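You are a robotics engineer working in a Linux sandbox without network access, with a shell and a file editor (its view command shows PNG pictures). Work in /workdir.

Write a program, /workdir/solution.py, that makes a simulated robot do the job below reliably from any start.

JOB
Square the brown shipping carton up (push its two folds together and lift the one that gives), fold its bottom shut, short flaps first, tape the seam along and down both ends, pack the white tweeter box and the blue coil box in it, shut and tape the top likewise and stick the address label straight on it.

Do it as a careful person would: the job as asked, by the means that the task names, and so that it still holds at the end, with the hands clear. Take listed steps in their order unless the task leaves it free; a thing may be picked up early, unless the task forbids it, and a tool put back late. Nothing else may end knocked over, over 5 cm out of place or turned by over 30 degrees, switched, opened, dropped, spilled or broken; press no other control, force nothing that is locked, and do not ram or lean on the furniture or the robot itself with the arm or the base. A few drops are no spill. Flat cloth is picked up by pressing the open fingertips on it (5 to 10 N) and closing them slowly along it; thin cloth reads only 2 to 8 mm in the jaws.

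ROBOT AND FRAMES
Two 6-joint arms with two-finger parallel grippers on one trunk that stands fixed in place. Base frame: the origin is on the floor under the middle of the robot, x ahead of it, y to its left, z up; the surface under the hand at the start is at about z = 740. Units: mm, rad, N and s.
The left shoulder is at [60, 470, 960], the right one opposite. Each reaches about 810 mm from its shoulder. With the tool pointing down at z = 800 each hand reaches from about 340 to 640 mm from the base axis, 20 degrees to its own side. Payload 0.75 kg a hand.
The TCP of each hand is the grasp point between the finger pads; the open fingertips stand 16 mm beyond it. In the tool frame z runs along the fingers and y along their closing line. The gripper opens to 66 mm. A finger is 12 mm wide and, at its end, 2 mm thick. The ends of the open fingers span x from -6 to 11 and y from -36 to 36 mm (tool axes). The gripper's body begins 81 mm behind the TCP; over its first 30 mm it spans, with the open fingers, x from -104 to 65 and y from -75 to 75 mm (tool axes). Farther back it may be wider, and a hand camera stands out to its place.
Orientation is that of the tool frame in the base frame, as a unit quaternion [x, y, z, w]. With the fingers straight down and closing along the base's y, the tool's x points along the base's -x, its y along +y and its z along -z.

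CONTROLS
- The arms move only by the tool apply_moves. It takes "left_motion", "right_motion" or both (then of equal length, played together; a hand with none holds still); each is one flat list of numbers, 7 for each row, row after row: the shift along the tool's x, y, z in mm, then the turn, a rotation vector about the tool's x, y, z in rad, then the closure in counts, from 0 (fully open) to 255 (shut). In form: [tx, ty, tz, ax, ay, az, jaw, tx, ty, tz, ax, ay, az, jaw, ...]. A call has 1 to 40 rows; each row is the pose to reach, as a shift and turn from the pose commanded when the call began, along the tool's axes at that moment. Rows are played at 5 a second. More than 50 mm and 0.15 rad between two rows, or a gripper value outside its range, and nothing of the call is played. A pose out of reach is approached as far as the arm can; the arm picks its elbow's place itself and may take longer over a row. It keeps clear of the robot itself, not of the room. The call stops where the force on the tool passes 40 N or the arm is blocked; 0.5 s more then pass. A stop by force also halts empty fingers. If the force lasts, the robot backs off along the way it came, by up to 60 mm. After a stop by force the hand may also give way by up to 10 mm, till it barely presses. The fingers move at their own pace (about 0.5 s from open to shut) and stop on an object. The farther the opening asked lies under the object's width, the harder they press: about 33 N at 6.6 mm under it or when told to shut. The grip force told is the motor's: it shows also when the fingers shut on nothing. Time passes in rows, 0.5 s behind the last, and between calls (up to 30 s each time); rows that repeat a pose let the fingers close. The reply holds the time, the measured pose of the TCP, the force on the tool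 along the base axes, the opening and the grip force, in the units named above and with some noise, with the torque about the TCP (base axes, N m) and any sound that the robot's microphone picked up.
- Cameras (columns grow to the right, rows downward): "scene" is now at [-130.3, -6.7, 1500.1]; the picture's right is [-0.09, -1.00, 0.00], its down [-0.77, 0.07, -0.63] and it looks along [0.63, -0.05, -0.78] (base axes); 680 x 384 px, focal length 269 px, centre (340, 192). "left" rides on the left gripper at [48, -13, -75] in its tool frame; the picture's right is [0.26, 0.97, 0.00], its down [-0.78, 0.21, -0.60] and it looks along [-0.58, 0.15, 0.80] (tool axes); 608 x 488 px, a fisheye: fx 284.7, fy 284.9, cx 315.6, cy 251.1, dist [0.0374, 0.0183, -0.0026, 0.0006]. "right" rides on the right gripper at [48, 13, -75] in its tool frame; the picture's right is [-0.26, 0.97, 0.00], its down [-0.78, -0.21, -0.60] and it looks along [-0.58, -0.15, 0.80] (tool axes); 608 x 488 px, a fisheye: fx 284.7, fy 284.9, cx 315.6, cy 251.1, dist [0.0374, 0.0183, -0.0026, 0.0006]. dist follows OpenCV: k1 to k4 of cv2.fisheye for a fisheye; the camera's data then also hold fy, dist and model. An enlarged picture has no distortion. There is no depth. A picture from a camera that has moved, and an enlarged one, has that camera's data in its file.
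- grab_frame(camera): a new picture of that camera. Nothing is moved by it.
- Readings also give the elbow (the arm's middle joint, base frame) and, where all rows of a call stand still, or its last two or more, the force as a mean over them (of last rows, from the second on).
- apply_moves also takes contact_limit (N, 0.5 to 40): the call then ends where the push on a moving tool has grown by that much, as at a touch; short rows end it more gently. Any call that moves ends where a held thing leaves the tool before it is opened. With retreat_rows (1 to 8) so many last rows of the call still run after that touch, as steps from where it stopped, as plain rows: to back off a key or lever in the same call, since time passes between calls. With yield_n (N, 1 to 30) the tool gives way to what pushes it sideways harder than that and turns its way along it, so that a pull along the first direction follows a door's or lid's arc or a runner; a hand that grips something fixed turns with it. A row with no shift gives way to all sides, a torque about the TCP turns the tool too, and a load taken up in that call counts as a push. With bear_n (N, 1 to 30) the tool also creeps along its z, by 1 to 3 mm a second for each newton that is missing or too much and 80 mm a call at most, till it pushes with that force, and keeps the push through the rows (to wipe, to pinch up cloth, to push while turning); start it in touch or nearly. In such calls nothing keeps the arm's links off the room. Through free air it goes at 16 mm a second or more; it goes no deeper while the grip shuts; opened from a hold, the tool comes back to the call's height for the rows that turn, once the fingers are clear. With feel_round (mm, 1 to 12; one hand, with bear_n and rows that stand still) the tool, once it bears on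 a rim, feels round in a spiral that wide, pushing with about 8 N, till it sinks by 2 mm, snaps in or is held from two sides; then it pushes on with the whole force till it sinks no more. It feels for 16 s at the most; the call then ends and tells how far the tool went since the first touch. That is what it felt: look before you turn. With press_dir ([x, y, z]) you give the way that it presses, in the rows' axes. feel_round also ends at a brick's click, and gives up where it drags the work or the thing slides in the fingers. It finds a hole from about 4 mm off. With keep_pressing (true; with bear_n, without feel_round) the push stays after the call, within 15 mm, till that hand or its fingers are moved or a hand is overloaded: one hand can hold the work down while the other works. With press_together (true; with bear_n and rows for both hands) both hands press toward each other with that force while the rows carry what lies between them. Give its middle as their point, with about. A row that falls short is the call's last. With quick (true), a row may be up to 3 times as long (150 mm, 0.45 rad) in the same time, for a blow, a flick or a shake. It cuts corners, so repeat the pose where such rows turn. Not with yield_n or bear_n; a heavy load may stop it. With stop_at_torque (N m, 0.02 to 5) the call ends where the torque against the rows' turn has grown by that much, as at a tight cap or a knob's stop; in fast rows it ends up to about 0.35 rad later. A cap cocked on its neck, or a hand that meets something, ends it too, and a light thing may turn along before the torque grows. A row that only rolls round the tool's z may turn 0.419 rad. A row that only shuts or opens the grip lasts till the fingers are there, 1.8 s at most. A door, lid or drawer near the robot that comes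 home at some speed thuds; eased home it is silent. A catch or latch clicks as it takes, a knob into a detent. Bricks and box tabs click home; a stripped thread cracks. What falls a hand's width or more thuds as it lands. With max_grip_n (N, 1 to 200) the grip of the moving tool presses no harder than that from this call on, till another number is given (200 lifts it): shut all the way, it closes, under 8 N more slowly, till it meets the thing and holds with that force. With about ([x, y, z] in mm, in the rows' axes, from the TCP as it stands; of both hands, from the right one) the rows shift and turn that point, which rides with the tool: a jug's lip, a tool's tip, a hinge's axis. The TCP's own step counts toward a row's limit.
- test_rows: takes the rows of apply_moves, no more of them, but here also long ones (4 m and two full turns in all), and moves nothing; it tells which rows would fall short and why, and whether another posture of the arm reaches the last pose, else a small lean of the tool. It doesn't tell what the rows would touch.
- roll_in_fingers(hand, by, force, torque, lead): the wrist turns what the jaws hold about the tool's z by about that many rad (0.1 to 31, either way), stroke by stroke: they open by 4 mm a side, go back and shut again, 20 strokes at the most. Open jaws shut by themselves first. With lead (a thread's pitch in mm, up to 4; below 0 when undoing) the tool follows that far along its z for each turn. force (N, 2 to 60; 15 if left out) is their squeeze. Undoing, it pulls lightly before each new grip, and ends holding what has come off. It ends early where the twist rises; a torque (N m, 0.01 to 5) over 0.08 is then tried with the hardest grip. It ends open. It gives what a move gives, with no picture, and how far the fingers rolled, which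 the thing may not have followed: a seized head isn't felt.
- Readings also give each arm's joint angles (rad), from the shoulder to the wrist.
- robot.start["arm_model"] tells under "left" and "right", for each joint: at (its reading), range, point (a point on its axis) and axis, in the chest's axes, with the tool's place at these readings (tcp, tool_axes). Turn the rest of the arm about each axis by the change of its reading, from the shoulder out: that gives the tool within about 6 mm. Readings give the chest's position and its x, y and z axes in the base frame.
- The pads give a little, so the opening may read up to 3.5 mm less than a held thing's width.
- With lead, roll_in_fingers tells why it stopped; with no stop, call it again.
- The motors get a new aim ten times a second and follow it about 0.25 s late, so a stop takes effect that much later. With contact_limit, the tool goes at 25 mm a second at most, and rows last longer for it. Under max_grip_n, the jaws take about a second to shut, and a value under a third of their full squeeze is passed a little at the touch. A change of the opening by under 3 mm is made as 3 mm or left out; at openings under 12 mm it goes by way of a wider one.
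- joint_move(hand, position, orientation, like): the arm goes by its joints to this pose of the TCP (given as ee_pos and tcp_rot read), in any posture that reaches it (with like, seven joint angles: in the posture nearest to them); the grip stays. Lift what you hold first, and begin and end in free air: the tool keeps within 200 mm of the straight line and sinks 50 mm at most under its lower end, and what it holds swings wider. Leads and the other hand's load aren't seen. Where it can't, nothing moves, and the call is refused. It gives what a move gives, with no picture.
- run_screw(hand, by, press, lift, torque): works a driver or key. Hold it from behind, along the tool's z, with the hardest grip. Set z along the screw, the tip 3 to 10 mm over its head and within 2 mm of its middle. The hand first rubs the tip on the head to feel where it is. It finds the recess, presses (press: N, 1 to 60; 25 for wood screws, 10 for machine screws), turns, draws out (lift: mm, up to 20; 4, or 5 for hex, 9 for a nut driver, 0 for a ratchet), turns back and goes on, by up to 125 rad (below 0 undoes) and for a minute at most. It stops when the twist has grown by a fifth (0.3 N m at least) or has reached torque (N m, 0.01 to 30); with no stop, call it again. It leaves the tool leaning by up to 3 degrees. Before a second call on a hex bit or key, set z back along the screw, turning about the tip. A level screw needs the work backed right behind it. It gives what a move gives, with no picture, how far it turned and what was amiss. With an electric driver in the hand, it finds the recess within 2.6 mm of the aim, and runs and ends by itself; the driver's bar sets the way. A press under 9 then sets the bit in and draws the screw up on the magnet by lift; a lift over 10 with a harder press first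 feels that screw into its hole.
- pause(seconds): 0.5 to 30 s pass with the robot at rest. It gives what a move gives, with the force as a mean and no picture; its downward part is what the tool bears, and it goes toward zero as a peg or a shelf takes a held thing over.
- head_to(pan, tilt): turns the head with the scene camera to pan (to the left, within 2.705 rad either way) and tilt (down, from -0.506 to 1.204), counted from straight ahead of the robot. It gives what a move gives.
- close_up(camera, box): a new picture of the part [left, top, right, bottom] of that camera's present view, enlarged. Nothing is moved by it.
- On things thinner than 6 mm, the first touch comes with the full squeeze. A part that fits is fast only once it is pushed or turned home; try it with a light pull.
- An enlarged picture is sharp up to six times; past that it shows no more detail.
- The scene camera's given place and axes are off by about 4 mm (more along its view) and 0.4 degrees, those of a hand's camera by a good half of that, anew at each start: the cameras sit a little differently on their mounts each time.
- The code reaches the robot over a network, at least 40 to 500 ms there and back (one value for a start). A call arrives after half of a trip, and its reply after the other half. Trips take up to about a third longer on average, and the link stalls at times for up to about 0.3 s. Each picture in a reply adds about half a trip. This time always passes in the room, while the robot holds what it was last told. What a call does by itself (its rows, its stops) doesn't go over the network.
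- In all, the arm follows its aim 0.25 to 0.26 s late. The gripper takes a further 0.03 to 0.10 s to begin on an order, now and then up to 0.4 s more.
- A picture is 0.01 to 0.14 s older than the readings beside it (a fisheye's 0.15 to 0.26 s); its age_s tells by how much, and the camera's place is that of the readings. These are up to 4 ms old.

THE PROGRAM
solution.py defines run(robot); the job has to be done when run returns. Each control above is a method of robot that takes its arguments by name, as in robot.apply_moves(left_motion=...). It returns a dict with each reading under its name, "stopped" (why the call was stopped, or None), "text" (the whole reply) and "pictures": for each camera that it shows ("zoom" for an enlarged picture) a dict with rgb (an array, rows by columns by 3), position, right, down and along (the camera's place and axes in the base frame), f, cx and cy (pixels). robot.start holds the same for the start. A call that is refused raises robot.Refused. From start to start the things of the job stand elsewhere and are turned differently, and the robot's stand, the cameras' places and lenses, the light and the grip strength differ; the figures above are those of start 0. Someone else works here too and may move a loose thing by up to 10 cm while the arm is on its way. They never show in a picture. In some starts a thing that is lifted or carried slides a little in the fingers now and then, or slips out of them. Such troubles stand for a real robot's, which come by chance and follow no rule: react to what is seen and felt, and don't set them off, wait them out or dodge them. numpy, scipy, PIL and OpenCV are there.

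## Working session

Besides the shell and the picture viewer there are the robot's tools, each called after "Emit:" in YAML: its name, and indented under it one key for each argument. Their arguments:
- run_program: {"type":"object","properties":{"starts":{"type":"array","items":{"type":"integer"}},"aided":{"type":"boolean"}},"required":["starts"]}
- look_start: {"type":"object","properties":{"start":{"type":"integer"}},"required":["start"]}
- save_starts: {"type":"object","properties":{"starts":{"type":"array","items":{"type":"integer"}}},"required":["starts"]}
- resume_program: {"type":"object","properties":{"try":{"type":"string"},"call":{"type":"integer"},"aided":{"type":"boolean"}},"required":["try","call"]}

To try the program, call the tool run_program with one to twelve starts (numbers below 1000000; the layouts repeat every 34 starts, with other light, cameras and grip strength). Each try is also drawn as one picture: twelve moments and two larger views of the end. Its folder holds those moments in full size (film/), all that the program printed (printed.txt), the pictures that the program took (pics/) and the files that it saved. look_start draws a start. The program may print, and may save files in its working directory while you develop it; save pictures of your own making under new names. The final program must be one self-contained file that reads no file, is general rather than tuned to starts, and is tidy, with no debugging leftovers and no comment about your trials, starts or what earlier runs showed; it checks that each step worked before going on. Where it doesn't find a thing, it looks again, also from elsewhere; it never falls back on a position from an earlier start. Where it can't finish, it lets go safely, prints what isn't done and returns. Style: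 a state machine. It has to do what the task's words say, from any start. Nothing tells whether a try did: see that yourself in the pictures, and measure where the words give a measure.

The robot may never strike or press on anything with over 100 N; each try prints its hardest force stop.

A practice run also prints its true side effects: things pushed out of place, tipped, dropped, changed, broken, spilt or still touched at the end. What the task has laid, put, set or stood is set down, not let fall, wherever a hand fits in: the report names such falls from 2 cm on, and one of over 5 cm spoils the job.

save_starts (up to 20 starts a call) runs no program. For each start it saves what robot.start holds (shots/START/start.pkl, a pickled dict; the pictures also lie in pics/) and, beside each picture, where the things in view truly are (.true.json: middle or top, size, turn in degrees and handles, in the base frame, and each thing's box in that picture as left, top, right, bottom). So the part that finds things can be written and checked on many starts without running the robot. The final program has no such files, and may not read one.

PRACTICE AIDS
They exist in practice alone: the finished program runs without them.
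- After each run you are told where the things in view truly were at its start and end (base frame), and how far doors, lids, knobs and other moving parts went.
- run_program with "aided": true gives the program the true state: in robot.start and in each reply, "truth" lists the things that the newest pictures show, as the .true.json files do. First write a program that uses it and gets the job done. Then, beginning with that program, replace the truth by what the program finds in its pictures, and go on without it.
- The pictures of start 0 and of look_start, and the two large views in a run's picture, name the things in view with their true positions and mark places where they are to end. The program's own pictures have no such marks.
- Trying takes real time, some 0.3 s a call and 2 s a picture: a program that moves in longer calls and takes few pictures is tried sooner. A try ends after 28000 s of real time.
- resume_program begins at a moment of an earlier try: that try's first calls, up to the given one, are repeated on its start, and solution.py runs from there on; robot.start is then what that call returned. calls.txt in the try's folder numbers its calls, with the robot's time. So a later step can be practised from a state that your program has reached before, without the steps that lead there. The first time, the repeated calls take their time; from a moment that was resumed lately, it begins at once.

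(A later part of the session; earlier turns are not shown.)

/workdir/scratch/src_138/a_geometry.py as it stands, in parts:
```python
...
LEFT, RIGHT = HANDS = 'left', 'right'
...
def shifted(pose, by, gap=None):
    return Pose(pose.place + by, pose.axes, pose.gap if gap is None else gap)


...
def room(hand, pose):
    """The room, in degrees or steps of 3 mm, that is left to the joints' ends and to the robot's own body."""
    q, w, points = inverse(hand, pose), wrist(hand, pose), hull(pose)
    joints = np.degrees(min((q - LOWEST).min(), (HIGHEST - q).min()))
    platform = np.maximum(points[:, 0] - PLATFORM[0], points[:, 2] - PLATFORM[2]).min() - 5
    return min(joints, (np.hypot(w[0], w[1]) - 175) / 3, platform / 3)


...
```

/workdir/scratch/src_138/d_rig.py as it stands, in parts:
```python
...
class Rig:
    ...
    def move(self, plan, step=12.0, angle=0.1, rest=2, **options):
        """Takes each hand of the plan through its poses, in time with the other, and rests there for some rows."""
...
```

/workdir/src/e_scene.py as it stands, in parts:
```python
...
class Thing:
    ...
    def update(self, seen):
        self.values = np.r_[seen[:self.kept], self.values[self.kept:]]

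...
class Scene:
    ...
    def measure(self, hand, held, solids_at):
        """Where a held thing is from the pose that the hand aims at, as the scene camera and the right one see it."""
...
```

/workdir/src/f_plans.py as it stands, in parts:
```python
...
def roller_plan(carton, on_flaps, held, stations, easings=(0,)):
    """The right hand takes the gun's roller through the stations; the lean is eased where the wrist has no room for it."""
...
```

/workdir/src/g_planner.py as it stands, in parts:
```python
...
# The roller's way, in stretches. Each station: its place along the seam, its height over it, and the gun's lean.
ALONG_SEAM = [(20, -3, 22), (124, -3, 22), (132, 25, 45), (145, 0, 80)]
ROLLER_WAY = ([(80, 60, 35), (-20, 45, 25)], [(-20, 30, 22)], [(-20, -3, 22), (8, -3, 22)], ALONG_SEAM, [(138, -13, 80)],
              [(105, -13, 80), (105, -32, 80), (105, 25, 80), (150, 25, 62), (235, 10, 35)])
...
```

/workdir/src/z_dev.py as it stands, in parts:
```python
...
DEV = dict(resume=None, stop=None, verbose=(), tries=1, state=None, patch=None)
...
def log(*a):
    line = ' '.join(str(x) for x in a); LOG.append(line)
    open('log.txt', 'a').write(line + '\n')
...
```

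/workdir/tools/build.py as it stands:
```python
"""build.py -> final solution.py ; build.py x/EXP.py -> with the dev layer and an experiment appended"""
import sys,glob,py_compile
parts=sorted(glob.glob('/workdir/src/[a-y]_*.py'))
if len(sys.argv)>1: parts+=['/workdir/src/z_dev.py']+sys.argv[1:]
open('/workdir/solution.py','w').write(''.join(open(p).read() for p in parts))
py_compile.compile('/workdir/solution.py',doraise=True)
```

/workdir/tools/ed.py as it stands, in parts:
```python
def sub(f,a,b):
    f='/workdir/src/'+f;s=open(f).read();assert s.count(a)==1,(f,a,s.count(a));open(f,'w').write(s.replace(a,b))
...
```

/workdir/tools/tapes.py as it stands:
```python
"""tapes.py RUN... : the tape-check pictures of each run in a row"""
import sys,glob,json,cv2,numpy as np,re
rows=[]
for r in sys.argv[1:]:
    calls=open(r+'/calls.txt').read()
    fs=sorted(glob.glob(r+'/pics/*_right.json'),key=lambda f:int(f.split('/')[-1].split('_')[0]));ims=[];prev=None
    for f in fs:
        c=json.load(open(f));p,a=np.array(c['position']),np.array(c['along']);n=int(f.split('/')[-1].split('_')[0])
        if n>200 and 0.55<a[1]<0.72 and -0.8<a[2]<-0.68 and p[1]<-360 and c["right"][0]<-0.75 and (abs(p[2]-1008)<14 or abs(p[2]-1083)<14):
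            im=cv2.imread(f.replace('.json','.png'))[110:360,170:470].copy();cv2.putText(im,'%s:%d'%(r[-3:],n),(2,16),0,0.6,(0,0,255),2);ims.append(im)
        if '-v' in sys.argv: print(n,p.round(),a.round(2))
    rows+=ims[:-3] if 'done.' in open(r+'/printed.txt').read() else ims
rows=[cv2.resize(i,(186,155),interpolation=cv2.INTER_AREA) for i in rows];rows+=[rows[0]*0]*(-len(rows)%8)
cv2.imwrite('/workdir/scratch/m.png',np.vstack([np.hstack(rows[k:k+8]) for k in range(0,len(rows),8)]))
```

```bash
cd /workdir; cat > x/a.py <<'E'
def patch(job):
    def tape(self):
        for stretch in ROLLER_WAY:
            seen = self.scene.measure(RIGHT, self.held_gun, gun)
            if stretch is ALONG_SEAM:
                axle = self.held_gun.axes[:, 2]
                seen = shifted(self.held_gun, axle * (axle @ (seen.place - self.held_gun.place)))
                for a in range(20, 125, 13):
                    self.rig.move(roller_plan(self.carton, True, seen, [(a, -3, 22)], range(0, 13, 3)), step=8, angle=0.06, rest=2)
                    log('   along', a, 'room %.1f' % room(RIGHT, self.arms[RIGHT].aim), 'slack', self.arms[RIGHT].slack, 'q', np.degrees(self.arms[RIGHT].joints)); self.scene.measure(RIGHT, self.held_gun, gun)
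                self.rig.move(roller_plan(self.carton, True, seen, [(100, 30, 22)], range(0, 13, 3)), step=8, angle=0.06, rest=4); self.scene.measure(RIGHT, self.held_gun, gun)
                raise Halt
            self.held_gun = seen
            self.rig.move(roller_plan(self.carton, self.on_flaps, seen, stretch, range(0, 13, 3)), step=8, angle=0.06, rest=4)
    job.tape = types.MethodType(tape, job); job.run = lambda state: tape(job)
DEV.update(resume='142_start290/m345', patch=patch)
E
python3 tools/build.py x/a.py
```

```text
(no output)
```

Emit:
resume_program:
  try: "142_start290"
  call: 345
  aided: true

```text
start 290: the program ran to its end; ended at 927 s after 42 calls; force stops 0; side effects: ship tray was pushed out of place; ship carton back bottom is still touched; ship carton front bottom is still touched; ship gun is still touched; picture: runs/143_start290/film.png
truly, at the start (base frame, mm): brown shipping carton middle [402.0, -367.0, 742.0], turned -74.0 degrees; white tweeter box middle [310.0, 0.0, 769.0], turned -92.0 degrees; brown shipping carton inside top [359.0, -379.0, 818.0], turned -74.0 degrees; blue coil box middle [310.0, -90.0, 765.0], turned -88.0 degrees; address label middle [462.0, 3.0, 815.0], turned -88.0 degrees; orange parts tray middle [310.0, -45.0, 746.0], turned -90.0 degrees; label feeder middle [488.0, 4.0, 777.0], turned -88.0 degrees; brown shipping carton back bottom flap middle [357.0, -535.0, 751.0], turned to 0.0 degrees (shut 90.0, open 0.0); brown shipping carton back wall middle [443.0, -511.0, 751.0], turned to 178.0 degrees (shut 90.0, open 0.0); brown shipping carton front bottom flap middle [317.0, -391.0, 742.0], turned to 0.0 degrees (shut 90.0, open 0.0); brown shipping carton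 left bottom flap middle [311.0, -356.0, 748.0], turned to 0.0 degrees (shut 90.0, open 0.0); brown shipping carton left wall middle [393.0, -333.0, 748.0], turned to 2.0 degrees (shut 90.0, open 0.0); brown shipping carton back top flap middle [528.0, -487.0, 751.0], turned to 0.0 degrees (shut 90.0, open 0.0); brown shipping carton left top flap middle [475.0, -310.0, 748.0], turned to 0.0 degrees (shut 90.0, open 0.0); red tape gun middle [411.0, -706.0, 769.0], turned 14.0 degrees; brown shipping carton front top flap middle [488.0, -343.0, 742.0], turned to 0.0 degrees (shut 90.0, open 0.0)
truly, at the end (base frame, mm): brown shipping carton middle [265.0, -167.0, 866.0], turned -92.0 degrees; white tweeter box middle [309.0, 121.0, 769.0], turned -93.0 degrees; brown shipping carton inside top [341.0, -169.0, 911.0], turned -92.0 degrees; blue coil box middle [307.0, 31.0, 765.0], turned -89.0 degrees; address label middle [462.0, 3.0, 815.0], turned -88.0 degrees; brown shipping carton left bottom flap middle [344.0, -95.0, 913.0], turned to 90.1 degrees (shut 90.0, open 0.0); brown shipping carton left wall middle [345.0, -57.0, 866.0], turned to 89.9 degrees (shut 90.0, open 0.0); brown shipping carton front bottom flap middle [303.0, -168.0, 917.0], turned to 90.3 degrees (shut 90.0, open 0.0); brown shipping carton back bottom flap middle [380.0, -170.0, 917.0], turned to 90.3 degrees (shut 90.0, open 0.0); brown shipping carton back wall middle [418.0, -171.0, 866.0], turned to 90.1 degrees (shut 90.0, open 0.0); red tape gun middle [336.0, -277.0, 1106.0], turned 91.0 degrees; brown shipping carton right bottom flap middle [339.0, -243.0, 913.0], turned to 90.1 degrees (shut 90.0, open 0.0); brown shipping carton back top flap middle [417.0, -171.0, 778.0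], turned to 2.5 degrees (shut 90.0, open 0.0); brown shipping carton front top flap middle [264.0, -167.0, 778.0], turned to -0.8 degrees (shut 90.0, open 0.0); brown shipping carton right wall middle [338.0, -281.0, 866.0], turned to 89.9 degrees (shut 90.0, open 0.0); label feeder middle [488.0, 4.0, 777.0], turned -88.0 degrees
truly, parts that move: brown shipping carton back bottom flap turns from 90 (shut) to 0 (open) degrees: 0 at the start, -29.8 to 90.3 on the way, 90.3 at the end; brown shipping carton back wall turns from 90 (shut) to 0 (open) degrees: 178 at the start, 45 to 178 on the way, 90.1 at the end; brown shipping carton front bottom flap turns from 90 (shut) to 0 (open) degrees: 0 at the start, 0 to 90.3 on the way, 90.3 at the end; brown shipping carton left bottom flap turns from 90 (shut) to 0 (open) degrees: 0 at the start, 0 to 160 on the way, 90.1 at the end; brown shipping carton left wall turns from 90 (shut) to 0 (open) degrees: 2 at the start, 2 to 135 on the way, 89.9 at the end; brown shipping carton back top flap turns from 90 (shut) to 0 (open) degrees: 0 at the start, -0.5 to 3.4 on the way, 2.5 at the end; brown shipping carton left top flap turns from 90 (shut) to 0 (open) degrees: 0 at the start, 0 to 1.2 on the way, 1.1 at the end; brown shipping carton front top flap turns from 90 (shut) to 0 (open) degrees: 0 at the start, -1.6 to 3 on the way, -0.8 at the end
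calls 387
```

```bash
cd /workdir; cut -c1-140 runs/143_start290/log.txt
```

```text
  gun 347 0.59/48 in -7,-30,256 at 491,-585,879 lean 10 side 10 err 6,-0,-2
  m 349 r 337,-206,1182 lag 4,7,-15 g22 F-12,-8,-17
  gun 351 0.92/67 in -18,-45,265 at 354,-156,951 lean 20 side 2 err 2,4,1
  m 352 r 337,-205,1181 lag 4,8,-12 g22 F7,5,2
  gun 354 0.93/65 in -20,-43,264 at 346,-145,951 lean 22 side 0 err 2,3,1
  m 355 r 329,-233,1159 lag -2,8,-0 g22 F11,8,8
  gun 357 0.88/60 in -19,-29,255 at 342,-164,931 lean 24 side 1 err 3,2,0
  m 358 r 329,-245,1159 lag -2,8,-1 g22 F12,9,9
   along 20 room 26.8 slack [-1. -1.  1.  1.  1. -1.] q [26. -8. 80. 23. 97. 35.]
  gun 360 0.78/45 in -16,-27,257 at 340,-174,930 lean 26 side -0 err 5,2,-1
  m 361 r 330,-259,1159 lag -1,7,-1 g22 F12,7,9
   along 33 room 26.0 slack [-1. -1.  1.  1.  1. -1.] q [24. -9. 81. 24. 98. 33.]
  gun 363 0.89/54 in -18,-29,255 at 342,-189,930 lean 25 side 0 err 4,2,0
  m 364 r 330,-271,1159 lag -1,8,-1 g22 F11,8,8
   along 46 room 25.1 slack [-1. -1.  1.  1.  1. -1.] q [ 22. -10.  82.  24.  99.  31.]
  gun 366 0.80/44 in -15,-26,257 at 339,-199,930 lean 26 side -1 err 4,1,-1
  m 367 r 330,-285,1159 lag -1,7,-0 g22 F12,7,10
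   along 59 room 24.2 slack [-1. -1.  1.  1.  1. -1.] q [ 19. -11.  83.  24. 100.  28.]
  gun 369 0.85/50 in -17,-27,256 at 340,-214,930 lean 25 side -0 err 4,2,-0
  m 370 r 329,-298,1158 lag -0,7,-1 g22 F12,6,9
   along 72 room 23.2 slack [-1. -1.  1.  1.  1. -1.] q [ 17. -11.  84.  25. 101.  26.]
  gun 372 0.86/50 in -17,-28,256 at 339,-228,930 lean 25 side -0 err 5,2,-0
  m 373 r 328,-311,1159 lag -1,6,-1 g22 F12,4,8
   along 85 room 22.2 slack [-1. -1.  1.  1.  1. -1.] q [ 14. -12.  85.  25. 102.  24.]
  gun 375 0.83/48 in -16,-28,256 at 339,-241,930 lean 25 side -0 err 5,1,-0
  m 376 r 327,-325,1159 lag -2,5,-1 g22 F13,3,9
   along 98 room 21.1 slack [-1. -1.  1.  1.  1. -1.] q [ 11. -13.  85.  25. 103.  22.]
  gun 378 0.88/59 in -18,-31,254 at 340,-257,931 lean 24 side 1 err 5,2,0
  m 379 r 328,-339,1159 lag -0,5,-1 g22 F12,4,8
   along 111 room 20.0 slack [-1. -1.  1.  1.  1. -1.] q [  8. -13.  86.  26. 104.  19.]
  gun 381 0.70/48 in -15,-29,255 at 337,-268,931 lean 25 side -1 err 4,2,0
  m 382 r 328,-354,1157 lag -0,3,-3 g22 F11,2,3
   along 124 room 18.8 slack [-1. -1.  1.  1.  1. -1.] q [  6. -13.  86.  26. 105.  17.]
  gun 384 0.79/49 in -14,-36,256 at 336,-287,926 lean 24 side -1 err 6,2,-1
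  m 385 r 332,-329,1186 lag 3,4,-7 g22 F-12,-3,-16
  gun 387 0.86/59 in -17,-39,259 at 338,-264,956 lean 23 side -1 err 5,3,-0
```

```bash
cd /workdir; cat > x/a.py <<'E'
DEV.update(resume='142_start290/m345', stop=['hold_flaps'])
E
python3 tools/build.py x/a.py
```

```text
(no output)
```

Emit:
resume_program:
  try: "142_start290"
  call: 345
  aided: true

```text
start 290: the program ran to its end; ended at 951 s after 28 calls; force stops 0; side effects: ship tray was pushed out of place; picture: runs/144_start290/film.png
truly, at the start (base frame, mm): brown shipping carton middle [402.0, -367.0, 742.0], turned -74.0 degrees; white tweeter box middle [310.0, 0.0, 769.0], turned -92.0 degrees; brown shipping carton inside top [359.0, -379.0, 818.0], turned -74.0 degrees; blue coil box middle [310.0, -90.0, 765.0], turned -88.0 degrees; address label middle [462.0, 3.0, 815.0], turned -88.0 degrees; orange parts tray middle [310.0, -45.0, 746.0], turned -90.0 degrees; label feeder middle [488.0, 4.0, 777.0], turned -88.0 degrees; brown shipping carton back bottom flap middle [357.0, -535.0, 751.0], turned to 0.0 degrees (shut 90.0, open 0.0); brown shipping carton back wall middle [443.0, -511.0, 751.0], turned to 178.0 degrees (shut 90.0, open 0.0); brown shipping carton front bottom flap middle [317.0, -391.0, 742.0], turned to 0.0 degrees (shut 90.0, open 0.0); brown shipping carton left bottom flap middle [311.0, -356.0, 748.0], turned to 0.0 degrees (shut 90.0, open 0.0); brown shipping carton left wall middle [393.0, -333.0, 748.0], turned to 2.0 degrees (shut 90.0, open 0.0); brown shipping carton back top flap middle [528.0, -487.0, 751.0], turned to 0.0 degrees (shut 90.0, open 0.0); brown shipping carton left top flap middle [475.0, -310.0,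 748.0], turned to 0.0 degrees (shut 90.0, open 0.0); red tape gun middle [411.0, -706.0, 769.0], turned 14.0 degrees; brown shipping carton front top flap middle [488.0, -343.0, 742.0], turned to 0.0 degrees (shut 90.0, open 0.0)
truly, at the end (base frame, mm): brown shipping carton middle [264.0, -167.0, 866.0], turned -92.0 degrees; white tweeter box middle [309.0, 121.0, 769.0], turned -93.0 degrees; brown shipping carton inside top [340.0, -169.0, 911.0], turned -92.0 degrees; blue coil box middle [307.0, 31.0, 765.0], turned -89.0 degrees; address label middle [462.0, 3.0, 815.0], turned -88.0 degrees; brown shipping carton left bottom flap middle [343.0, -95.0, 913.0], turned to 90.1 degrees (shut 90.0, open 0.0); brown shipping carton back bottom flap middle [379.0, -170.0, 917.0], turned to 90.3 degrees (shut 90.0, open 0.0); brown shipping carton front bottom flap middle [302.0, -168.0, 917.0], turned to 90.3 degrees (shut 90.0, open 0.0); brown shipping carton left wall middle [344.0, -57.0, 866.0], turned to 89.9 degrees (shut 90.0, open 0.0); brown shipping carton right bottom flap middle [338.0, -242.0, 913.0], turned to 90.1 degrees (shut 90.0, open 0.0); brown shipping carton right wall middle [338.0, -281.0, 866.0], turned to 89.9 degrees (shut 90.0, open 0.0); brown shipping carton back wall middle [417.0, -171.0, 866.0], turned to 90.1 degrees (shut 90.0, open 0.0); brown shipping carton left top flap middle [344.0, -58.0, 782.0], turned to 1.1 degrees (shut 90.0, open 0.0); brown shipping carton right top flap middle [337.0, -281.0, 782.0], turned to 0.0 degrees (shut 90.0, open 0.0); brown shipping carton front top flap middle [264.0, -167.0, 778.0], turned to 0.1 degrees (shut 90.0, open 0.0); label feeder middle [488.0, 4.0, 777.0], turned -88.0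 degrees
truly, parts that move: brown shipping carton back bottom flap turns from 90 (shut) to 0 (open) degrees: 0 at the start, 0 to 90.3 on the way, 90.3 at the end; brown shipping carton back wall turns from 90 (shut) to 0 (open) degrees: 178 at the start, 90.1 to 178 on the way, 90.1 at the end; brown shipping carton front bottom flap turns from 90 (shut) to 0 (open) degrees: 0 at the start, 0 to 90.3 on the way, 90.3 at the end; brown shipping carton left bottom flap turns from 90 (shut) to 0 (open) degrees: 0 at the start, 0 to 90.1 on the way, 90.1 at the end; brown shipping carton left wall turns from 90 (shut) to 0 (open) degrees: 2 at the start, 2 to 89.9 on the way, 89.9 at the end; brown shipping carton back top flap turns from 90 (shut) to 0 (open) degrees: 0 at the start, 0 to 2.9 on the way, 1.6 at the end; brown shipping carton left top flap turns from 90 (shut) to 0 (open) degrees: 0 at the start, 0 to 1.1 on the way, 1.1 at the end; brown shipping carton front top flap turns from 90 (shut) to 0 (open) degrees: 0 at the start, -1.1 to 0.1 on the way, 0.1 at the end
tape 345 | check_tape 370 | hold_flaps 373 | calls 373
```

```bash
cd /workdir; cat > x/a.py <<'E'
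ALONG_SEAM[:2] = (20, -4, 22), (120, -10, 22)
DEV.update(resume='142_start290/m345', stop=['hold_flaps'])
E
python3 tools/build.py x/a.py
```

```text
(no output)
```

Emit:
resume_program:
  try: "142_start290"
  call: 345
  aided: true

```text
start 290: the program ran to its end; ended at 952 s after 28 calls; force stops 0; side effects: ship tray was pushed out of place; picture: runs/145_start290/film.png
truly, at the start (base frame, mm): brown shipping carton middle [402.0, -367.0, 742.0], turned -74.0 degrees; white tweeter box middle [310.0, 0.0, 769.0], turned -92.0 degrees; brown shipping carton inside top [359.0, -379.0, 818.0], turned -74.0 degrees; blue coil box middle [310.0, -90.0, 765.0], turned -88.0 degrees; address label middle [462.0, 3.0, 815.0], turned -88.0 degrees; orange parts tray middle [310.0, -45.0, 746.0], turned -90.0 degrees; label feeder middle [488.0, 4.0, 777.0], turned -88.0 degrees; brown shipping carton back bottom flap middle [357.0, -535.0, 751.0], turned to 0.0 degrees (shut 90.0, open 0.0); brown shipping carton back wall middle [443.0, -511.0, 751.0], turned to 178.0 degrees (shut 90.0, open 0.0); brown shipping carton front bottom flap middle [317.0, -391.0, 742.0], turned to 0.0 degrees (shut 90.0, open 0.0); brown shipping carton left bottom flap middle [311.0, -356.0, 748.0], turned to 0.0 degrees (shut 90.0, open 0.0); brown shipping carton left wall middle [393.0, -333.0, 748.0], turned to 2.0 degrees (shut 90.0, open 0.0); brown shipping carton back top flap middle [528.0, -487.0, 751.0], turned to 0.0 degrees (shut 90.0, open 0.0); brown shipping carton left top flap middle [475.0, -310.0, 748.0], turned to 0.0 degrees (shut 90.0, open 0.0); red tape gun middle [411.0, -706.0, 769.0], turned 14.0 degrees; brown shipping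 carton front top flap middle [488.0, -343.0, 742.0], turned to 0.0 degrees (shut 90.0, open 0.0)
truly, at the end (base frame, mm): brown shipping carton middle [264.0, -166.0, 866.0], turned -92.0 degrees; white tweeter box middle [309.0, 121.0, 769.0], turned -93.0 degrees; brown shipping carton inside top [340.0, -169.0, 911.0], turned -92.0 degrees; blue coil box middle [307.0, 31.0, 765.0], turned -89.0 degrees; address label middle [462.0, 3.0, 815.0], turned -88.0 degrees; brown shipping carton left bottom flap middle [343.0, -95.0, 913.0], turned to 90.1 degrees (shut 90.0, open 0.0); brown shipping carton back bottom flap middle [379.0, -170.0, 917.0], turned to 90.3 degrees (shut 90.0, open 0.0); brown shipping carton front bottom flap middle [302.0, -167.0, 917.0], turned to 90.3 degrees (shut 90.0, open 0.0); brown shipping carton left wall middle [344.0, -57.0, 866.0], turned to 89.9 degrees (shut 90.0, open 0.0); brown shipping carton right bottom flap middle [338.0, -242.0, 913.0], turned to 90.1 degrees (shut 90.0, open 0.0); brown shipping carton right wall middle [337.0, -280.0, 866.0], turned to 89.9 degrees (shut 90.0, open 0.0); brown shipping carton back wall middle [417.0, -171.0, 866.0], turned to 90.1 degrees (shut 90.0, open 0.0); brown shipping carton left top flap middle [344.0, -57.0, 782.0], turned to 1.1 degrees (shut 90.0, open 0.0); brown shipping carton right top flap middle [337.0, -280.0, 782.0], turned to 0.0 degrees (shut 90.0, open 0.0); brown shipping carton front top flap middle [264.0, -166.0, 778.0], turned to -0.1 degrees (shut 90.0, open 0.0); label feeder middle [488.0, 4.0, 777.0], turned -88.0 degrees
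truly, parts that move: brown shipping carton back bottom flap turns from 90 (shut) to 0 (open) degrees: 0 at the start, 0 to 90.3 on the way, 90.3 at the end; brown shipping carton back wall turns from 90 (shut) to 0 (open) degrees: 178 at the start, 90.1 to 178 on the way, 90.1 at the end; brown shipping carton front bottom flap turns from 90 (shut) to 0 (open) degrees: 0 at the start, 0 to 90.3 on the way, 90.3 at the end; brown shipping carton left bottom flap turns from 90 (shut) to 0 (open) degrees: 0 at the start, 0 to 90.1 on the way, 90.1 at the end; brown shipping carton left wall turns from 90 (shut) to 0 (open) degrees: 2 at the start, 2 to 89.9 on the way, 89.9 at the end; brown shipping carton back top flap turns from 90 (shut) to 0 (open) degrees: 0 at the start, 0 to 2.9 on the way, 1.7 at the end; brown shipping carton left top flap turns from 90 (shut) to 0 (open) degrees: 0 at the start, 0 to 1.1 on the way, 1.1 at the end; brown shipping carton front top flap turns from 90 (shut) to 0 (open) degrees: 0 at the start, -1.1 to 0 on the way, -0.1 at the end
tape 345 | check_tape 370 | hold_flaps 373 | calls 373
```

```bash
cd /workdir; python3 tools/tapes.py runs/144_start290 runs/145_start290; grep -h "gun" runs/14[45]_start290/log.txt | cut -c1-120
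```

```text
  gun 347 0.54/44 in -6,-28,255 at 490,-584,880 lean 10 side 10 err 4,1,-1
  gun 351 0.93/63 in -18,-45,264 at 355,-158,950 lean 20 side 2 err 2,3,1
  gun 354 0.91/64 in -20,-44,264 at 346,-145,950 lean 22 side 0 err 2,3,1
  gun 357 0.90/60 in -19,-29,255 at 342,-165,930 lean 24 side 1 err 3,3,0
  gun 361 0.66/56 in -13,-61,251 at 333,-325,904 lean 78 side -0 err 4,2,1
  gun 364 0.67/56 in -13,-61,251 at 340,-304,906 lean 80 side -0 err 4,2,1
  gun 347 0.54/44 in -6,-28,255 at 490,-584,880 lean 10 side 10 err 4,1,-1
  gun 351 0.87/62 in -3,-45,266 at 341,-157,948 lean 20 side -1 err 2,3,1
  gun 354 0.89/62 in -4,-46,270 at 345,-146,946 lean 22 side -0 err 2,3,1
  gun 357 0.87/52 in -2,-33,262 at 340,-165,930 lean 25 side -1 err 5,2,-1
  gun 361 0.68/62 in 3,-65,252 at 334,-330,903 lean 77 side -0 err 4,2,1
  gun 364 0.71/62 in 1,-66,251 at 342,-305,905 lean 80 side 0 err 5,1,-0
```

View /workdir/scratch/m.png

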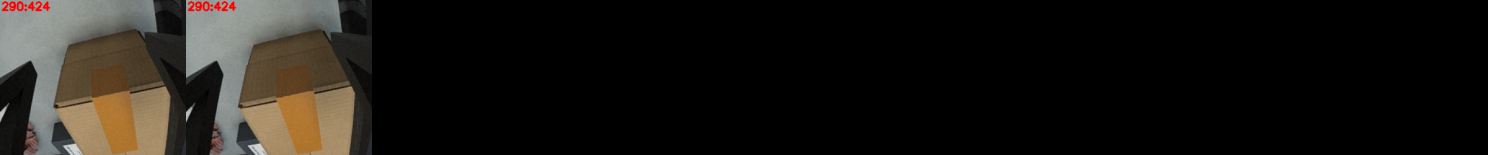

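```bash
cd /workdir; cat > x/a.py <<'E'
DEV.update(resume='142_start290/m582', stop=['hold_flaps', 'lay_over'])
E
python3 tools/build.py x/a.py
```

```text
(no output)
```

Emit:
resume_program:
  try: "142_start290"
  call: 582
  aided: true

```text
start 290: the program ran to its end; ended at 1579 s after 28 calls; force stops 0; side effects: ship tray was pushed out of place; picture: runs/146_start290/film.png
truly, at the start (base frame, mm): brown shipping carton middle [402.0, -367.0, 742.0], turned -74.0 degrees; white tweeter box middle [310.0, 0.0, 769.0], turned -92.0 degrees; brown shipping carton inside top [359.0, -379.0, 818.0], turned -74.0 degrees; blue coil box middle [310.0, -90.0, 765.0], turned -88.0 degrees; address label middle [462.0, 3.0, 815.0], turned -88.0 degrees; orange parts tray middle [310.0, -45.0, 746.0], turned -90.0 degrees; label feeder middle [488.0, 4.0, 777.0], turned -88.0 degrees; brown shipping carton back bottom flap middle [357.0, -535.0, 751.0], turned to 0.0 degrees (shut 90.0, open 0.0); brown shipping carton back wall middle [443.0, -511.0, 751.0], turned to 178.0 degrees (shut 90.0, open 0.0); brown shipping carton front bottom flap middle [317.0, -391.0, 742.0], turned to 0.0 degrees (shut 90.0, open 0.0); brown shipping carton left bottom flap middle [311.0, -356.0, 748.0], turned to 0.0 degrees (shut 90.0, open 0.0); brown shipping carton left wall middle [393.0, -333.0, 748.0], turned to 2.0 degrees (shut 90.0, open 0.0); brown shipping carton back top flap middle [528.0, -487.0, 751.0], turned to 0.0 degrees (shut 90.0, open 0.0); brown shipping carton left top flap middle [475.0, -310.0, 748.0], turned to 0.0 degrees (shut 90.0, open 0.0); red tape gun middle [411.0, -706.0, 769.0], turned 14.0 degrees; brown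 shipping carton front top flap middle [488.0, -343.0, 742.0], turned to 0.0 degrees (shut 90.0, open 0.0)
truly, at the end (base frame, mm): brown shipping carton middle [413.0, -178.0, 866.0], turned 86.0 degrees; white tweeter box middle [309.0, 121.0, 769.0], turned -93.0 degrees; brown shipping carton inside top [337.0, -172.0, 911.0], turned 86.0 degrees; blue coil box middle [307.0, 31.0, 765.0], turned -89.0 degrees; address label middle [462.0, 3.0, 815.0], turned -88.0 degrees; brown shipping carton right bottom flap middle [342.0, -99.0, 913.0], turned to 90.0 degrees (shut 90.0, open 0.0); brown shipping carton back bottom flap middle [298.0, -170.0, 917.0], turned to 90.3 degrees (shut 90.0, open 0.0); brown shipping carton front bottom flap middle [375.0, -175.0, 917.0], turned to 90.1 degrees (shut 90.0, open 0.0); brown shipping carton right wall middle [344.0, -61.0, 866.0], turned to 90.1 degrees (shut 90.0, open 0.0); brown shipping carton left bottom flap middle [332.0, -246.0, 913.0], turned to 90.0 degrees (shut 90.0, open 0.0); brown shipping carton left wall middle [329.0, -284.0, 866.0], turned to 90.1 degrees (shut 90.0, open 0.0); brown shipping carton back wall middle [260.0, -167.0, 866.0], turned to 89.9 degrees (shut 90.0, open 0.0); brown shipping carton right top flap middle [345.0, -61.0, 782.0], turned to 0.0 degrees (shut 90.0, open 0.0); brown shipping carton left top flap middle [329.0, -283.0, 782.0], turned to 1.0 degrees (shut 90.0, open 0.0); brown shipping carton back top flap middle [260.0, -167.0, 778.0], turned to -0.1 degrees (shut 90.0, open 0.0); brown shipping carton front top flap middle [413.0, -178.0, 778.0], turned to 0.4 degrees (shut 90.0, open 0.0)
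truly, parts that move: brown shipping carton back bottom flap turns from 90 (shut) to 0 (open) degrees: 0 at the start, 0 to 90.3 on the way, 90.3 at the end; brown shipping carton back wall turns from 90 (shut) to 0 (open) degrees: 178 at the start, 89.9 to 178 on the way, 89.9 at the end; brown shipping carton front bottom flap turns from 90 (shut) to 0 (open) degrees: 0 at the start, 0 to 90.3 on the way, 90.1 at the end; brown shipping carton left bottom flap turns from 90 (shut) to 0 (open) degrees: 0 at the start, 0 to 90.1 on the way, 90 at the end; brown shipping carton left wall turns from 90 (shut) to 0 (open) degrees: 2 at the start, 2 to 90.1 on the way, 90.1 at the end; brown shipping carton back top flap turns from 90 (shut) to 0 (open) degrees: 0 at the start, -0.4 to 2.9 on the way, -0.1 at the end; brown shipping carton left top flap turns from 90 (shut) to 0 (open) degrees: 0 at the start, 0 to 1 on the way, 1 at the end; brown shipping carton front top flap turns from 90 (shut) to 0 (open) degrees: 0 at the start, -1.1 to 0.6 on the way, 0.4 at the end
tape 582 | check_tape 607 | lay_over 610 | calls 610
```

```bash
cd /workdir; cat > x/a.py <<'E'
ALONG_SEAM[:2] = (20, -4, 22), (122, -10, 22)
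DEV.update(resume='142_start290/m582', stop=['hold_flaps', 'lay_over'])
E
python3 tools/build.py x/a.py
```

```text
(no output)
```

Emit:
resume_program:
  try: "142_start290"
  call: 582
  aided: true

```text
start 290: the program ran to its end; ended at 1579 s after 28 calls; force stops 0; side effects: ship tray was pushed out of place; picture: runs/147_start290/film.png
truly, at the start (base frame, mm): brown shipping carton middle [402.0, -367.0, 742.0], turned -74.0 degrees; white tweeter box middle [310.0, 0.0, 769.0], turned -92.0 degrees; brown shipping carton inside top [359.0, -379.0, 818.0], turned -74.0 degrees; blue coil box middle [310.0, -90.0, 765.0], turned -88.0 degrees; address label middle [462.0, 3.0, 815.0], turned -88.0 degrees; orange parts tray middle [310.0, -45.0, 746.0], turned -90.0 degrees; label feeder middle [488.0, 4.0, 777.0], turned -88.0 degrees; brown shipping carton back bottom flap middle [357.0, -535.0, 751.0], turned to 0.0 degrees (shut 90.0, open 0.0); brown shipping carton back wall middle [443.0, -511.0, 751.0], turned to 178.0 degrees (shut 90.0, open 0.0); brown shipping carton front bottom flap middle [317.0, -391.0, 742.0], turned to 0.0 degrees (shut 90.0, open 0.0); brown shipping carton left bottom flap middle [311.0, -356.0, 748.0], turned to 0.0 degrees (shut 90.0, open 0.0); brown shipping carton left wall middle [393.0, -333.0, 748.0], turned to 2.0 degrees (shut 90.0, open 0.0); brown shipping carton back top flap middle [528.0, -487.0, 751.0], turned to 0.0 degrees (shut 90.0, open 0.0); brown shipping carton left top flap middle [475.0, -310.0, 748.0], turned to 0.0 degrees (shut 90.0, open 0.0); red tape gun middle [411.0, -706.0, 769.0], turned 14.0 degrees; brown shipping carton front top flap middle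 [488.0, -343.0, 742.0], turned to 0.0 degrees (shut 90.0, open 0.0)
truly, at the end (base frame, mm): brown shipping carton middle [413.0, -178.0, 866.0], turned 86.0 degrees; white tweeter box middle [309.0, 121.0, 769.0], turned -93.0 degrees; brown shipping carton inside top [337.0, -172.0, 911.0], turned 86.0 degrees; blue coil box middle [307.0, 31.0, 765.0], turned -89.0 degrees; address label middle [462.0, 3.0, 815.0], turned -88.0 degrees; brown shipping carton right bottom flap middle [342.0, -99.0, 913.0], turned to 90.0 degrees (shut 90.0, open 0.0); brown shipping carton back bottom flap middle [298.0, -170.0, 917.0], turned to 90.3 degrees (shut 90.0, open 0.0); brown shipping carton front bottom flap middle [375.0, -175.0, 917.0], turned to 90.1 degrees (shut 90.0, open 0.0); brown shipping carton right wall middle [344.0, -61.0, 866.0], turned to 90.1 degrees (shut 90.0, open 0.0); brown shipping carton left bottom flap middle [332.0, -246.0, 913.0], turned to 90.0 degrees (shut 90.0, open 0.0); brown shipping carton left wall middle [329.0, -284.0, 866.0], turned to 90.1 degrees (shut 90.0, open 0.0); brown shipping carton back wall middle [260.0, -167.0, 866.0], turned to 89.9 degrees (shut 90.0, open 0.0); brown shipping carton right top flap middle [345.0, -61.0, 782.0], turned to 0.0 degrees (shut 90.0, open 0.0); brown shipping carton left top flap middle [329.0, -283.0, 782.0], turned to 1.0 degrees (shut 90.0, open 0.0); brown shipping carton back top flap middle [260.0, -167.0, 778.0], turned to -0.1 degrees (shut 90.0, open 0.0); brown shipping carton front top flap middle [413.0, -178.0, 778.0], turned to 0.4 degrees (shut 90.0, open 0.0)
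truly, parts that move: brown shipping carton back bottom flap turns from 90 (shut) to 0 (open) degrees: 0 at the start, 0 to 90.3 on the way, 90.3 at the end; brown shipping carton back wall turns from 90 (shut) to 0 (open) degrees: 178 at the start, 89.9 to 178 on the way, 89.9 at the end; brown shipping carton front bottom flap turns from 90 (shut) to 0 (open) degrees: 0 at the start, 0 to 90.2 on the way, 90.1 at the end; brown shipping carton left bottom flap turns from 90 (shut) to 0 (open) degrees: 0 at the start, 0 to 90 on the way, 90 at the end; brown shipping carton left wall turns from 90 (shut) to 0 (open) degrees: 2 at the start, 2 to 90.1 on the way, 90.1 at the end; brown shipping carton back top flap turns from 90 (shut) to 0 (open) degrees: 0 at the start, -0.4 to 0 on the way, -0.1 at the end; brown shipping carton left top flap turns from 90 (shut) to 0 (open) degrees: 0 at the start, 0 to 1 on the way, 1 at the end; brown shipping carton front top flap turns from 90 (shut) to 0 (open) degrees: 0 at the start, 0 to 0.7 on the way, 0.4 at the end
tape 582 | check_tape 607 | lay_over 610 | calls 610
```

```bash
cd /workdir; python3 tools/tapes.py runs/146_start290 runs/147_start290; grep -h "gun" runs/14[67]_start290/log.txt | cut -c1-120
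```

```text
  gun 584 0.64/65 in 16,-27,273 at 469,-582,858 lean 7 side 7 err 4,-1,-1
  gun 588 0.89/70 in 9,-40,285 at 345,-157,950 lean 21 side 2 err 3,3,1
  gun 591 0.90/70 in 7,-40,284 at 340,-150,950 lean 22 side 0 err 4,2,-0
  gun 594 0.86/67 in 6,-24,277 at 338,-166,930 lean 25 side 1 err 4,2,-0
  gun 598 0.71/69 in 7,-66,269 at 326,-333,896 lean 76 side 0 err 3,3,2
  gun 601 0.70/67 in 7,-68,269 at 328,-307,904 lean 80 side 0 err 3,2,1
  gun 584 0.65/68 in 17,-27,274 at 468,-581,857 lean 7 side 6 err 4,-1,-2
  gun 588 0.89/67 in 11,-39,284 at 344,-157,951 lean 21 side 2 err 2,3,1
  gun 591 0.86/66 in 9,-40,284 at 341,-150,949 lean 22 side 0 err 3,3,1
  gun 594 0.84/64 in 7,-23,277 at 338,-164,930 lean 25 side 1 err 5,2,-1
  gun 598 0.73/73 in 11,-67,269 at 323,-333,895 lean 76 side -0 err 4,2,2
  gun 601 0.71/70 in 9,-69,268 at 331,-308,904 lean 80 side 0 err 4,1,0
```

View /workdir/scratch/m.png

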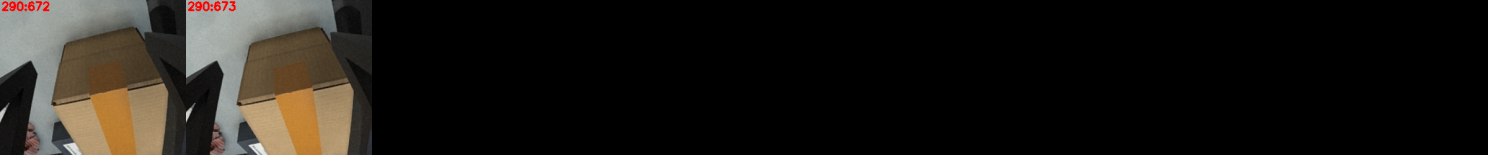

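```bash
cd /workdir; cat > x/a.py <<'E'
ALONG_SEAM[:2] = (20, -3, 22), (124, 2, 22)
DEV.update(resume='142_start290/m582', stop=['hold_flaps', 'lay_over'])
E
python3 tools/build.py x/a.py
```

```text
(no output)
```

Emit:
resume_program:
  try: "142_start290"
  call: 582
  aided: true

```text
start 290: the program ran to its end; ended at 1596 s after 32 calls; force stops 0; side effects: ship tray was pushed out of place; picture: runs/148_start290/film.png
truly, at the start (base frame, mm): brown shipping carton middle [402.0, -367.0, 742.0], turned -74.0 degrees; white tweeter box middle [310.0, 0.0, 769.0], turned -92.0 degrees; brown shipping carton inside top [359.0, -379.0, 818.0], turned -74.0 degrees; blue coil box middle [310.0, -90.0, 765.0], turned -88.0 degrees; address label middle [462.0, 3.0, 815.0], turned -88.0 degrees; orange parts tray middle [310.0, -45.0, 746.0], turned -90.0 degrees; label feeder middle [488.0, 4.0, 777.0], turned -88.0 degrees; brown shipping carton back bottom flap middle [357.0, -535.0, 751.0], turned to 0.0 degrees (shut 90.0, open 0.0); brown shipping carton back wall middle [443.0, -511.0, 751.0], turned to 178.0 degrees (shut 90.0, open 0.0); brown shipping carton front bottom flap middle [317.0, -391.0, 742.0], turned to 0.0 degrees (shut 90.0, open 0.0); brown shipping carton left bottom flap middle [311.0, -356.0, 748.0], turned to 0.0 degrees (shut 90.0, open 0.0); brown shipping carton left wall middle [393.0, -333.0, 748.0], turned to 2.0 degrees (shut 90.0, open 0.0); brown shipping carton back top flap middle [528.0, -487.0, 751.0], turned to 0.0 degrees (shut 90.0, open 0.0); brown shipping carton left top flap middle [475.0, -310.0, 748.0], turned to 0.0 degrees (shut 90.0, open 0.0); red tape gun middle [411.0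, -706.0, 769.0], turned 14.0 degrees; brown shipping carton front top flap middle [488.0, -343.0, 742.0], turned to 0.0 degrees (shut 90.0, open 0.0)
truly, at the end (base frame, mm): brown shipping carton middle [413.0, -177.0, 866.0], turned 86.0 degrees; white tweeter box middle [309.0, 121.0, 769.0], turned -93.0 degrees; brown shipping carton inside top [337.0, -172.0, 911.0], turned 86.0 degrees; blue coil box middle [307.0, 31.0, 765.0], turned -89.0 degrees; address label middle [462.0, 3.0, 815.0], turned -88.0 degrees; red tape gun middle [426.0, -703.0, 769.0], turned 15.0 degrees; orange parts tray middle [308.0, 76.0, 746.0], turned -91.0 degrees; brown shipping carton right wall middle [344.0, -61.0, 866.0], turned to 90.1 degrees (shut 90.0, open 0.0); brown shipping carton right bottom flap middle [342.0, -99.0, 913.0], turned to 90.0 degrees (shut 90.0, open 0.0); lid middle [-130.0, -780.0, 973.0], turned 90.0 degrees; brown shipping carton right top flap middle [345.0, -61.0, 782.0], turned to 0.0 degrees (shut 90.0, open 0.0); brown shipping carton back bottom flap middle [298.0, -170.0, 917.0], turned to 90.3 degrees (shut 90.0, open 0.0)
truly, parts that move: brown shipping carton back bottom flap turns from 90 (shut) to 0 (open) degrees: 0 at the start, 0 to 90.3 on the way, 90.3 at the end; brown shipping carton back wall turns from 90 (shut) to 0 (open) degrees: 178 at the start, 89.9 to 178 on the way, 89.9 at the end; brown shipping carton front bottom flap turns from 90 (shut) to 0 (open) degrees: 0 at the start, 0 to 90.2 on the way, 90.1 at the end; brown shipping carton left bottom flap turns from 90 (shut) to 0 (open) degrees: 0 at the start, 0 to 90 on the way, 90 at the end; brown shipping carton left wall turns from 90 (shut) to 0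 (open) degrees: 2 at the start, 2 to 90.1 on the way, 90.1 at the end; brown shipping carton back top flap turns from 90 (shut) to 0 (open) degrees: 0 at the start, -0.4 to 0 on the way, -0.1 at the end; brown shipping carton left top flap turns from 90 (shut) to 0 (open) degrees: 0 at the start, 0 to 1 on the way, 1 at the end; brown shipping carton front top flap turns from 90 (shut) to 0 (open) degrees: 0 at the start, 0 to 0.7 on the way, 0.4 at the end
tape 582 | check_tape 607 | check_tape: the tape does not cover the seam and the end
calls 614
```

```bash
cd /workdir; python3 tools/tapes.py runs/148_start290; awk '/STATE tape 300/,/STATE topple_gun 442/' runs/142_start297/log.txt | cut -c1-130 | grep -v "^  see.*0\.[0-4][0-9]/" | head -70
```

```text
STATE tape 300 t=666
  gun 302 0.54/50 in -30,-43,248 at 505,-598,891 lean 16 side 16 err -3,1,-0
  m 304 r 333,-220,1191 lag 3,-6,-2 g22 F-12,-8,-18
  gun 306 0.81/62 in -46,-48,243 at 354,-155,965 lean 24 side 2 err -2,1,1
  m 307 r 325,-207,1178 lag 2,-8,-2 g22 F-1,-2,-3
  gun 309 0.84/68 in -47,-49,243 at 339,-151,949 lean 22 side 0 err -2,0,0
  m 310 r 321,-227,1157 lag -0,-1,9 g22 F12,7,9
  gun 312 0.85/62 in -46,-28,238 at 337,-159,930 lean 25 side 0 err -1,0,-1
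  ! 314 stopped in row 4 (right hand): the held thing left the tool; the commanded pose is now the measured one
  m 314 r 306,-501,1048 lag 0,0,0 g0 F0,-1,0
  m 315 l 350,-95,922 lag 1,0,1 g66 F-11,14,-1
  m 316 l 349,-71,963 lag 0,-4,-8 g66 F12,-18,-1
  m 317 l 242,227,1021 lag 2,-3,-3 g66 F8,-10,2
  m 319 r 301,-741,1045 lag 1,-1,1 g0 F1,-0,-6
STATE find_gun 320 t=714
  m 321 l 238,233,1021 lag -1,3,-3 g66 F-7,8,-4
  m 322 r 297,-736,1051 lag -3,5,7 g0 F-8,9,-6
  m 333 r 388,-394,1051 lag -3,2,2 g66 F9,-0,5
  m 335 r 298,-737,1050 lag -2,3,6 g66 F-5,7,-5
  see 338 tape g 322,-553,85,-90,-21 0.82/41 
STATE topple_gun 339 t=0
  m 345 r 390,-394,1049 lag -1,2,0 g66 F8,0,3
  m 347 r 299,-738,1049 lag -1,2,5 g66 F-8,10,-8
  see 348 tape g 322,-553,85,-90,-21 0.82/41 
  m 350 r 275,-418,941 lag -1,1,1 g0 F8,6,-0
  m 355 r 301,-738,1046 lag 1,2,2 g0 F-8,10,-6
  m 361 r 390,-397,1049 lag -1,-1,0 g66 F9,2,2
  m 363 r 298,-742,1046 lag -2,-2,2 g66 F-7,8,-6
  see 364 tape g 322,-554,85,-90,-20 0.80/41 
  m 366 r 276,-420,940 lag -0,-1,-0 g0 F7,9,-1
  m 370 r 275,-422,819 lag -1,-3,-1 g0 F1,4,7
  m 371 r 275,-422,820 lag -1,-2,-1 g0 F8,6,-8
  m 372 r 274,-420,820 lag -2,-1,-0 g0 F8,6,-6
  m 373 r 276,-420,820 lag -0,-0,-0 g0 F4,4,-3
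  m 374 r 370,-428,943 lag -1,-0,3 g0 F0,-2,-10
STATE find_gun 374 t=835
  m 375 r 301,-738,1046 lag 1,2,2 g0 F-8,9,-8
  m 386 r 392,-399,1047 lag 2,-2,-2 g66 F7,1,0
  m 388 r 298,-740,1047 lag -2,-0,3 g66 F-9,10,-7
  see 391 tape g 346,-552,62,-90,-27 0.84/48 
STATE topple_gun 392 t=0
  m 398 r 392,-398,1049 lag 1,-1,0 g66 F10,1,4
  m 400 r 299,-739,1045 lag -1,1,1 g66 F-7,8,-7
  see 401 tape g 347,-552,62,-90,-28 0.74/46 
  m 402 r 457,-470,940 lag 1,-9,0 g0 F-8,2,-0
  m 406 r 297,-738,1047 lag -3,2,3 g0 F8,-8,4
  m 412 r 392,-397,1048 lag 1,-1,-1 g66 F9,0,2
  m 414 r 299,-738,1045 lag -1,2,1 g66 F-7,10,-7
  see 415 tape g 349,-550,63,-90,-31 0.84/51 
  m 416 r 459,-466,939 lag 2,-6,-1 g0 F-2,0,2
  m 420 r 455,-466,816 lag -2,-6,-4 g0 F-6,2,3
  m 421 r 460,-464,822 lag 3,-4,2 g0 F-2,0,-8
  m 422 r 458,-459,819 lag 1,1,-0 g0 F-1,-1,3
  m 423 r 457,-458,819 lag 0,1,-1 g0 F5,-0,3
  m 424 r 372,-414,942 lag -1,2,2 g0 F-2,-0,-8
STATE find_gun 424 t=952
  m 425 r 299,-739,1049 lag -1,1,5 g0 F0,0,-8
  m 436 r 391,-397,1048 lag 1,-1,-1 g66 F7,1,-1
  m 438 r 301,-740,1045 lag 0,-0,1 g66 F-8,10,-7
  see 441 tape g 328,-536,83,-91,-20 0.76/41 
STATE topple_gun 442 t=0
```

View /workdir/scratch/m.png

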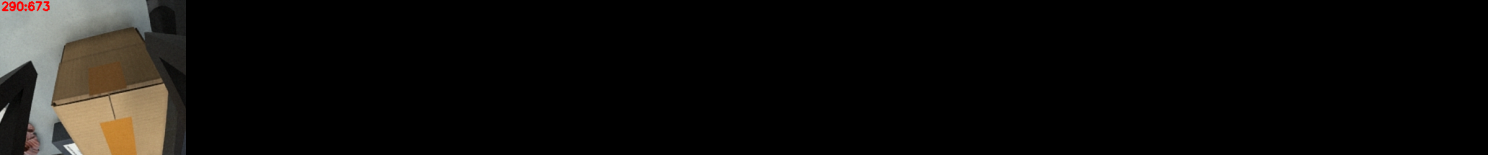

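```bash
cd /workdir/tools; python3 - <<'E'
from ed import *
sub(G,"ALONG_SEAM = [(20, -3, 22), (124, -3, 22),","ALONG_SEAM = [(20, -4, 22), (122, -9, 22),")
sub(J,"""                seen = shifted(self.held_gun, axle * (axle @ (seen.place - self.held_gun.place)))
""","""                deeper = Z * min(2 * self.attempt, 6)
                seen = shifted(self.held_gun, axle * (axle @ (seen.place - self.held_gun.place)) - deeper)
""")
E
python3 sf.py 142_start297 338 391 441 2>&1 | tail -3; cd ..; cp scratch/m.png scratch/m1.png; python3 tools/mont.py scratch/m.png 3 0.75 runs/142_start297/film/0[4-9]*.png; grep -n "def topple_plan" -A12 src/f_plans.py; grep "see.*tape g" runs/142_start297/log.txt | grep -E " 0\.[6-9][0-9]/[3-9]" | cut -c1-60 | tail -22
```

```text
166:def topple_plan(edge, way, swing, tilt):
167-    """The shut right fingertips tip the upright gun over this edge; they rise along its side as they push."""
168-    arc = [(88 * sin(angle) - 50 * cos(angle), 88 * cos(angle) + 65 * sin(angle)) for angle in (0, 15, 30, 45)]
169-    return {RIGHT: [put(edge + way * along + Z * up, tool(azimuth(way) + swing, tilt), 0)
170-                    for along, up in ((-80, 200), (-80, 80), *arc, (15, 200))]}
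171-
172-
173-def roller_plan(carton, on_flaps, held, stations, easings=(0,)):
174-    """The right hand takes the gun's roller through the stations; the lean is eased where the wrist has no room for it."""
175-    frame, top = Frame(carton), wall_middle(on_flaps) - TABLE + LONG_HINGE + 1.5
176-
177-    def pose(along, up, lean):
178-        x = -Z * cos(lean) - frame.u * sin(lean)
  see 364 tape g 322,-554,85,-90,-20 0.80/41 
  see 391 tape g 346,-552,62,-90,-27 0.84/48 
  see 401 tape g 347,-552,62,-90,-28 0.74/46 
  see 415 tape g 349,-550,63,-90,-31 0.84/51 
  see 441 tape g 328,-536,83,-91,-20 0.76/41 
  see 451 tape g 328,-534,83,-91,-19 0.75/41 
  see 465 tape g 327,-544,84,-89,-20 0.77/33 
  see 491 tape g 352,-545,61,-90,-27 0.77/47 
  see 501 tape g 350,-546,60,-90,-24 0.76/48 
  see 515 tape g 351,-546,60,-90,-25 0.69/43 
  see 541 tape g 332,-537,82,-89,-19 0.81/46 
  see 551 tape g 332,-536,82,-89,-19 0.79/46 
  see 565 tape g 331,-536,82,-89,-21 0.73/33 
  see 589 tape g 359,-533,60,-91,-31 0.74/49 
  see 599 tape g 357,-536,60,-91,-27 0.75/48 
  see 615 tape g 356,-537,60,-91,-25 0.72/47 
  see 642 tape g 333,-529,82,-90,-19 0.77/46 
  see 652 tape g 334,-530,82,-90,-19 0.78/47 
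  see 666 tape g 334,-530,82,-90,-19 0.79/45 
  see 692 tape g 360,-528,60,-91,-27 0.74/49 
  see 702 tape g 356,-530,59,-91,-23 0.75/48 
  see 718 tape g 358,-530,60,-90,-23 0.75/48 
```

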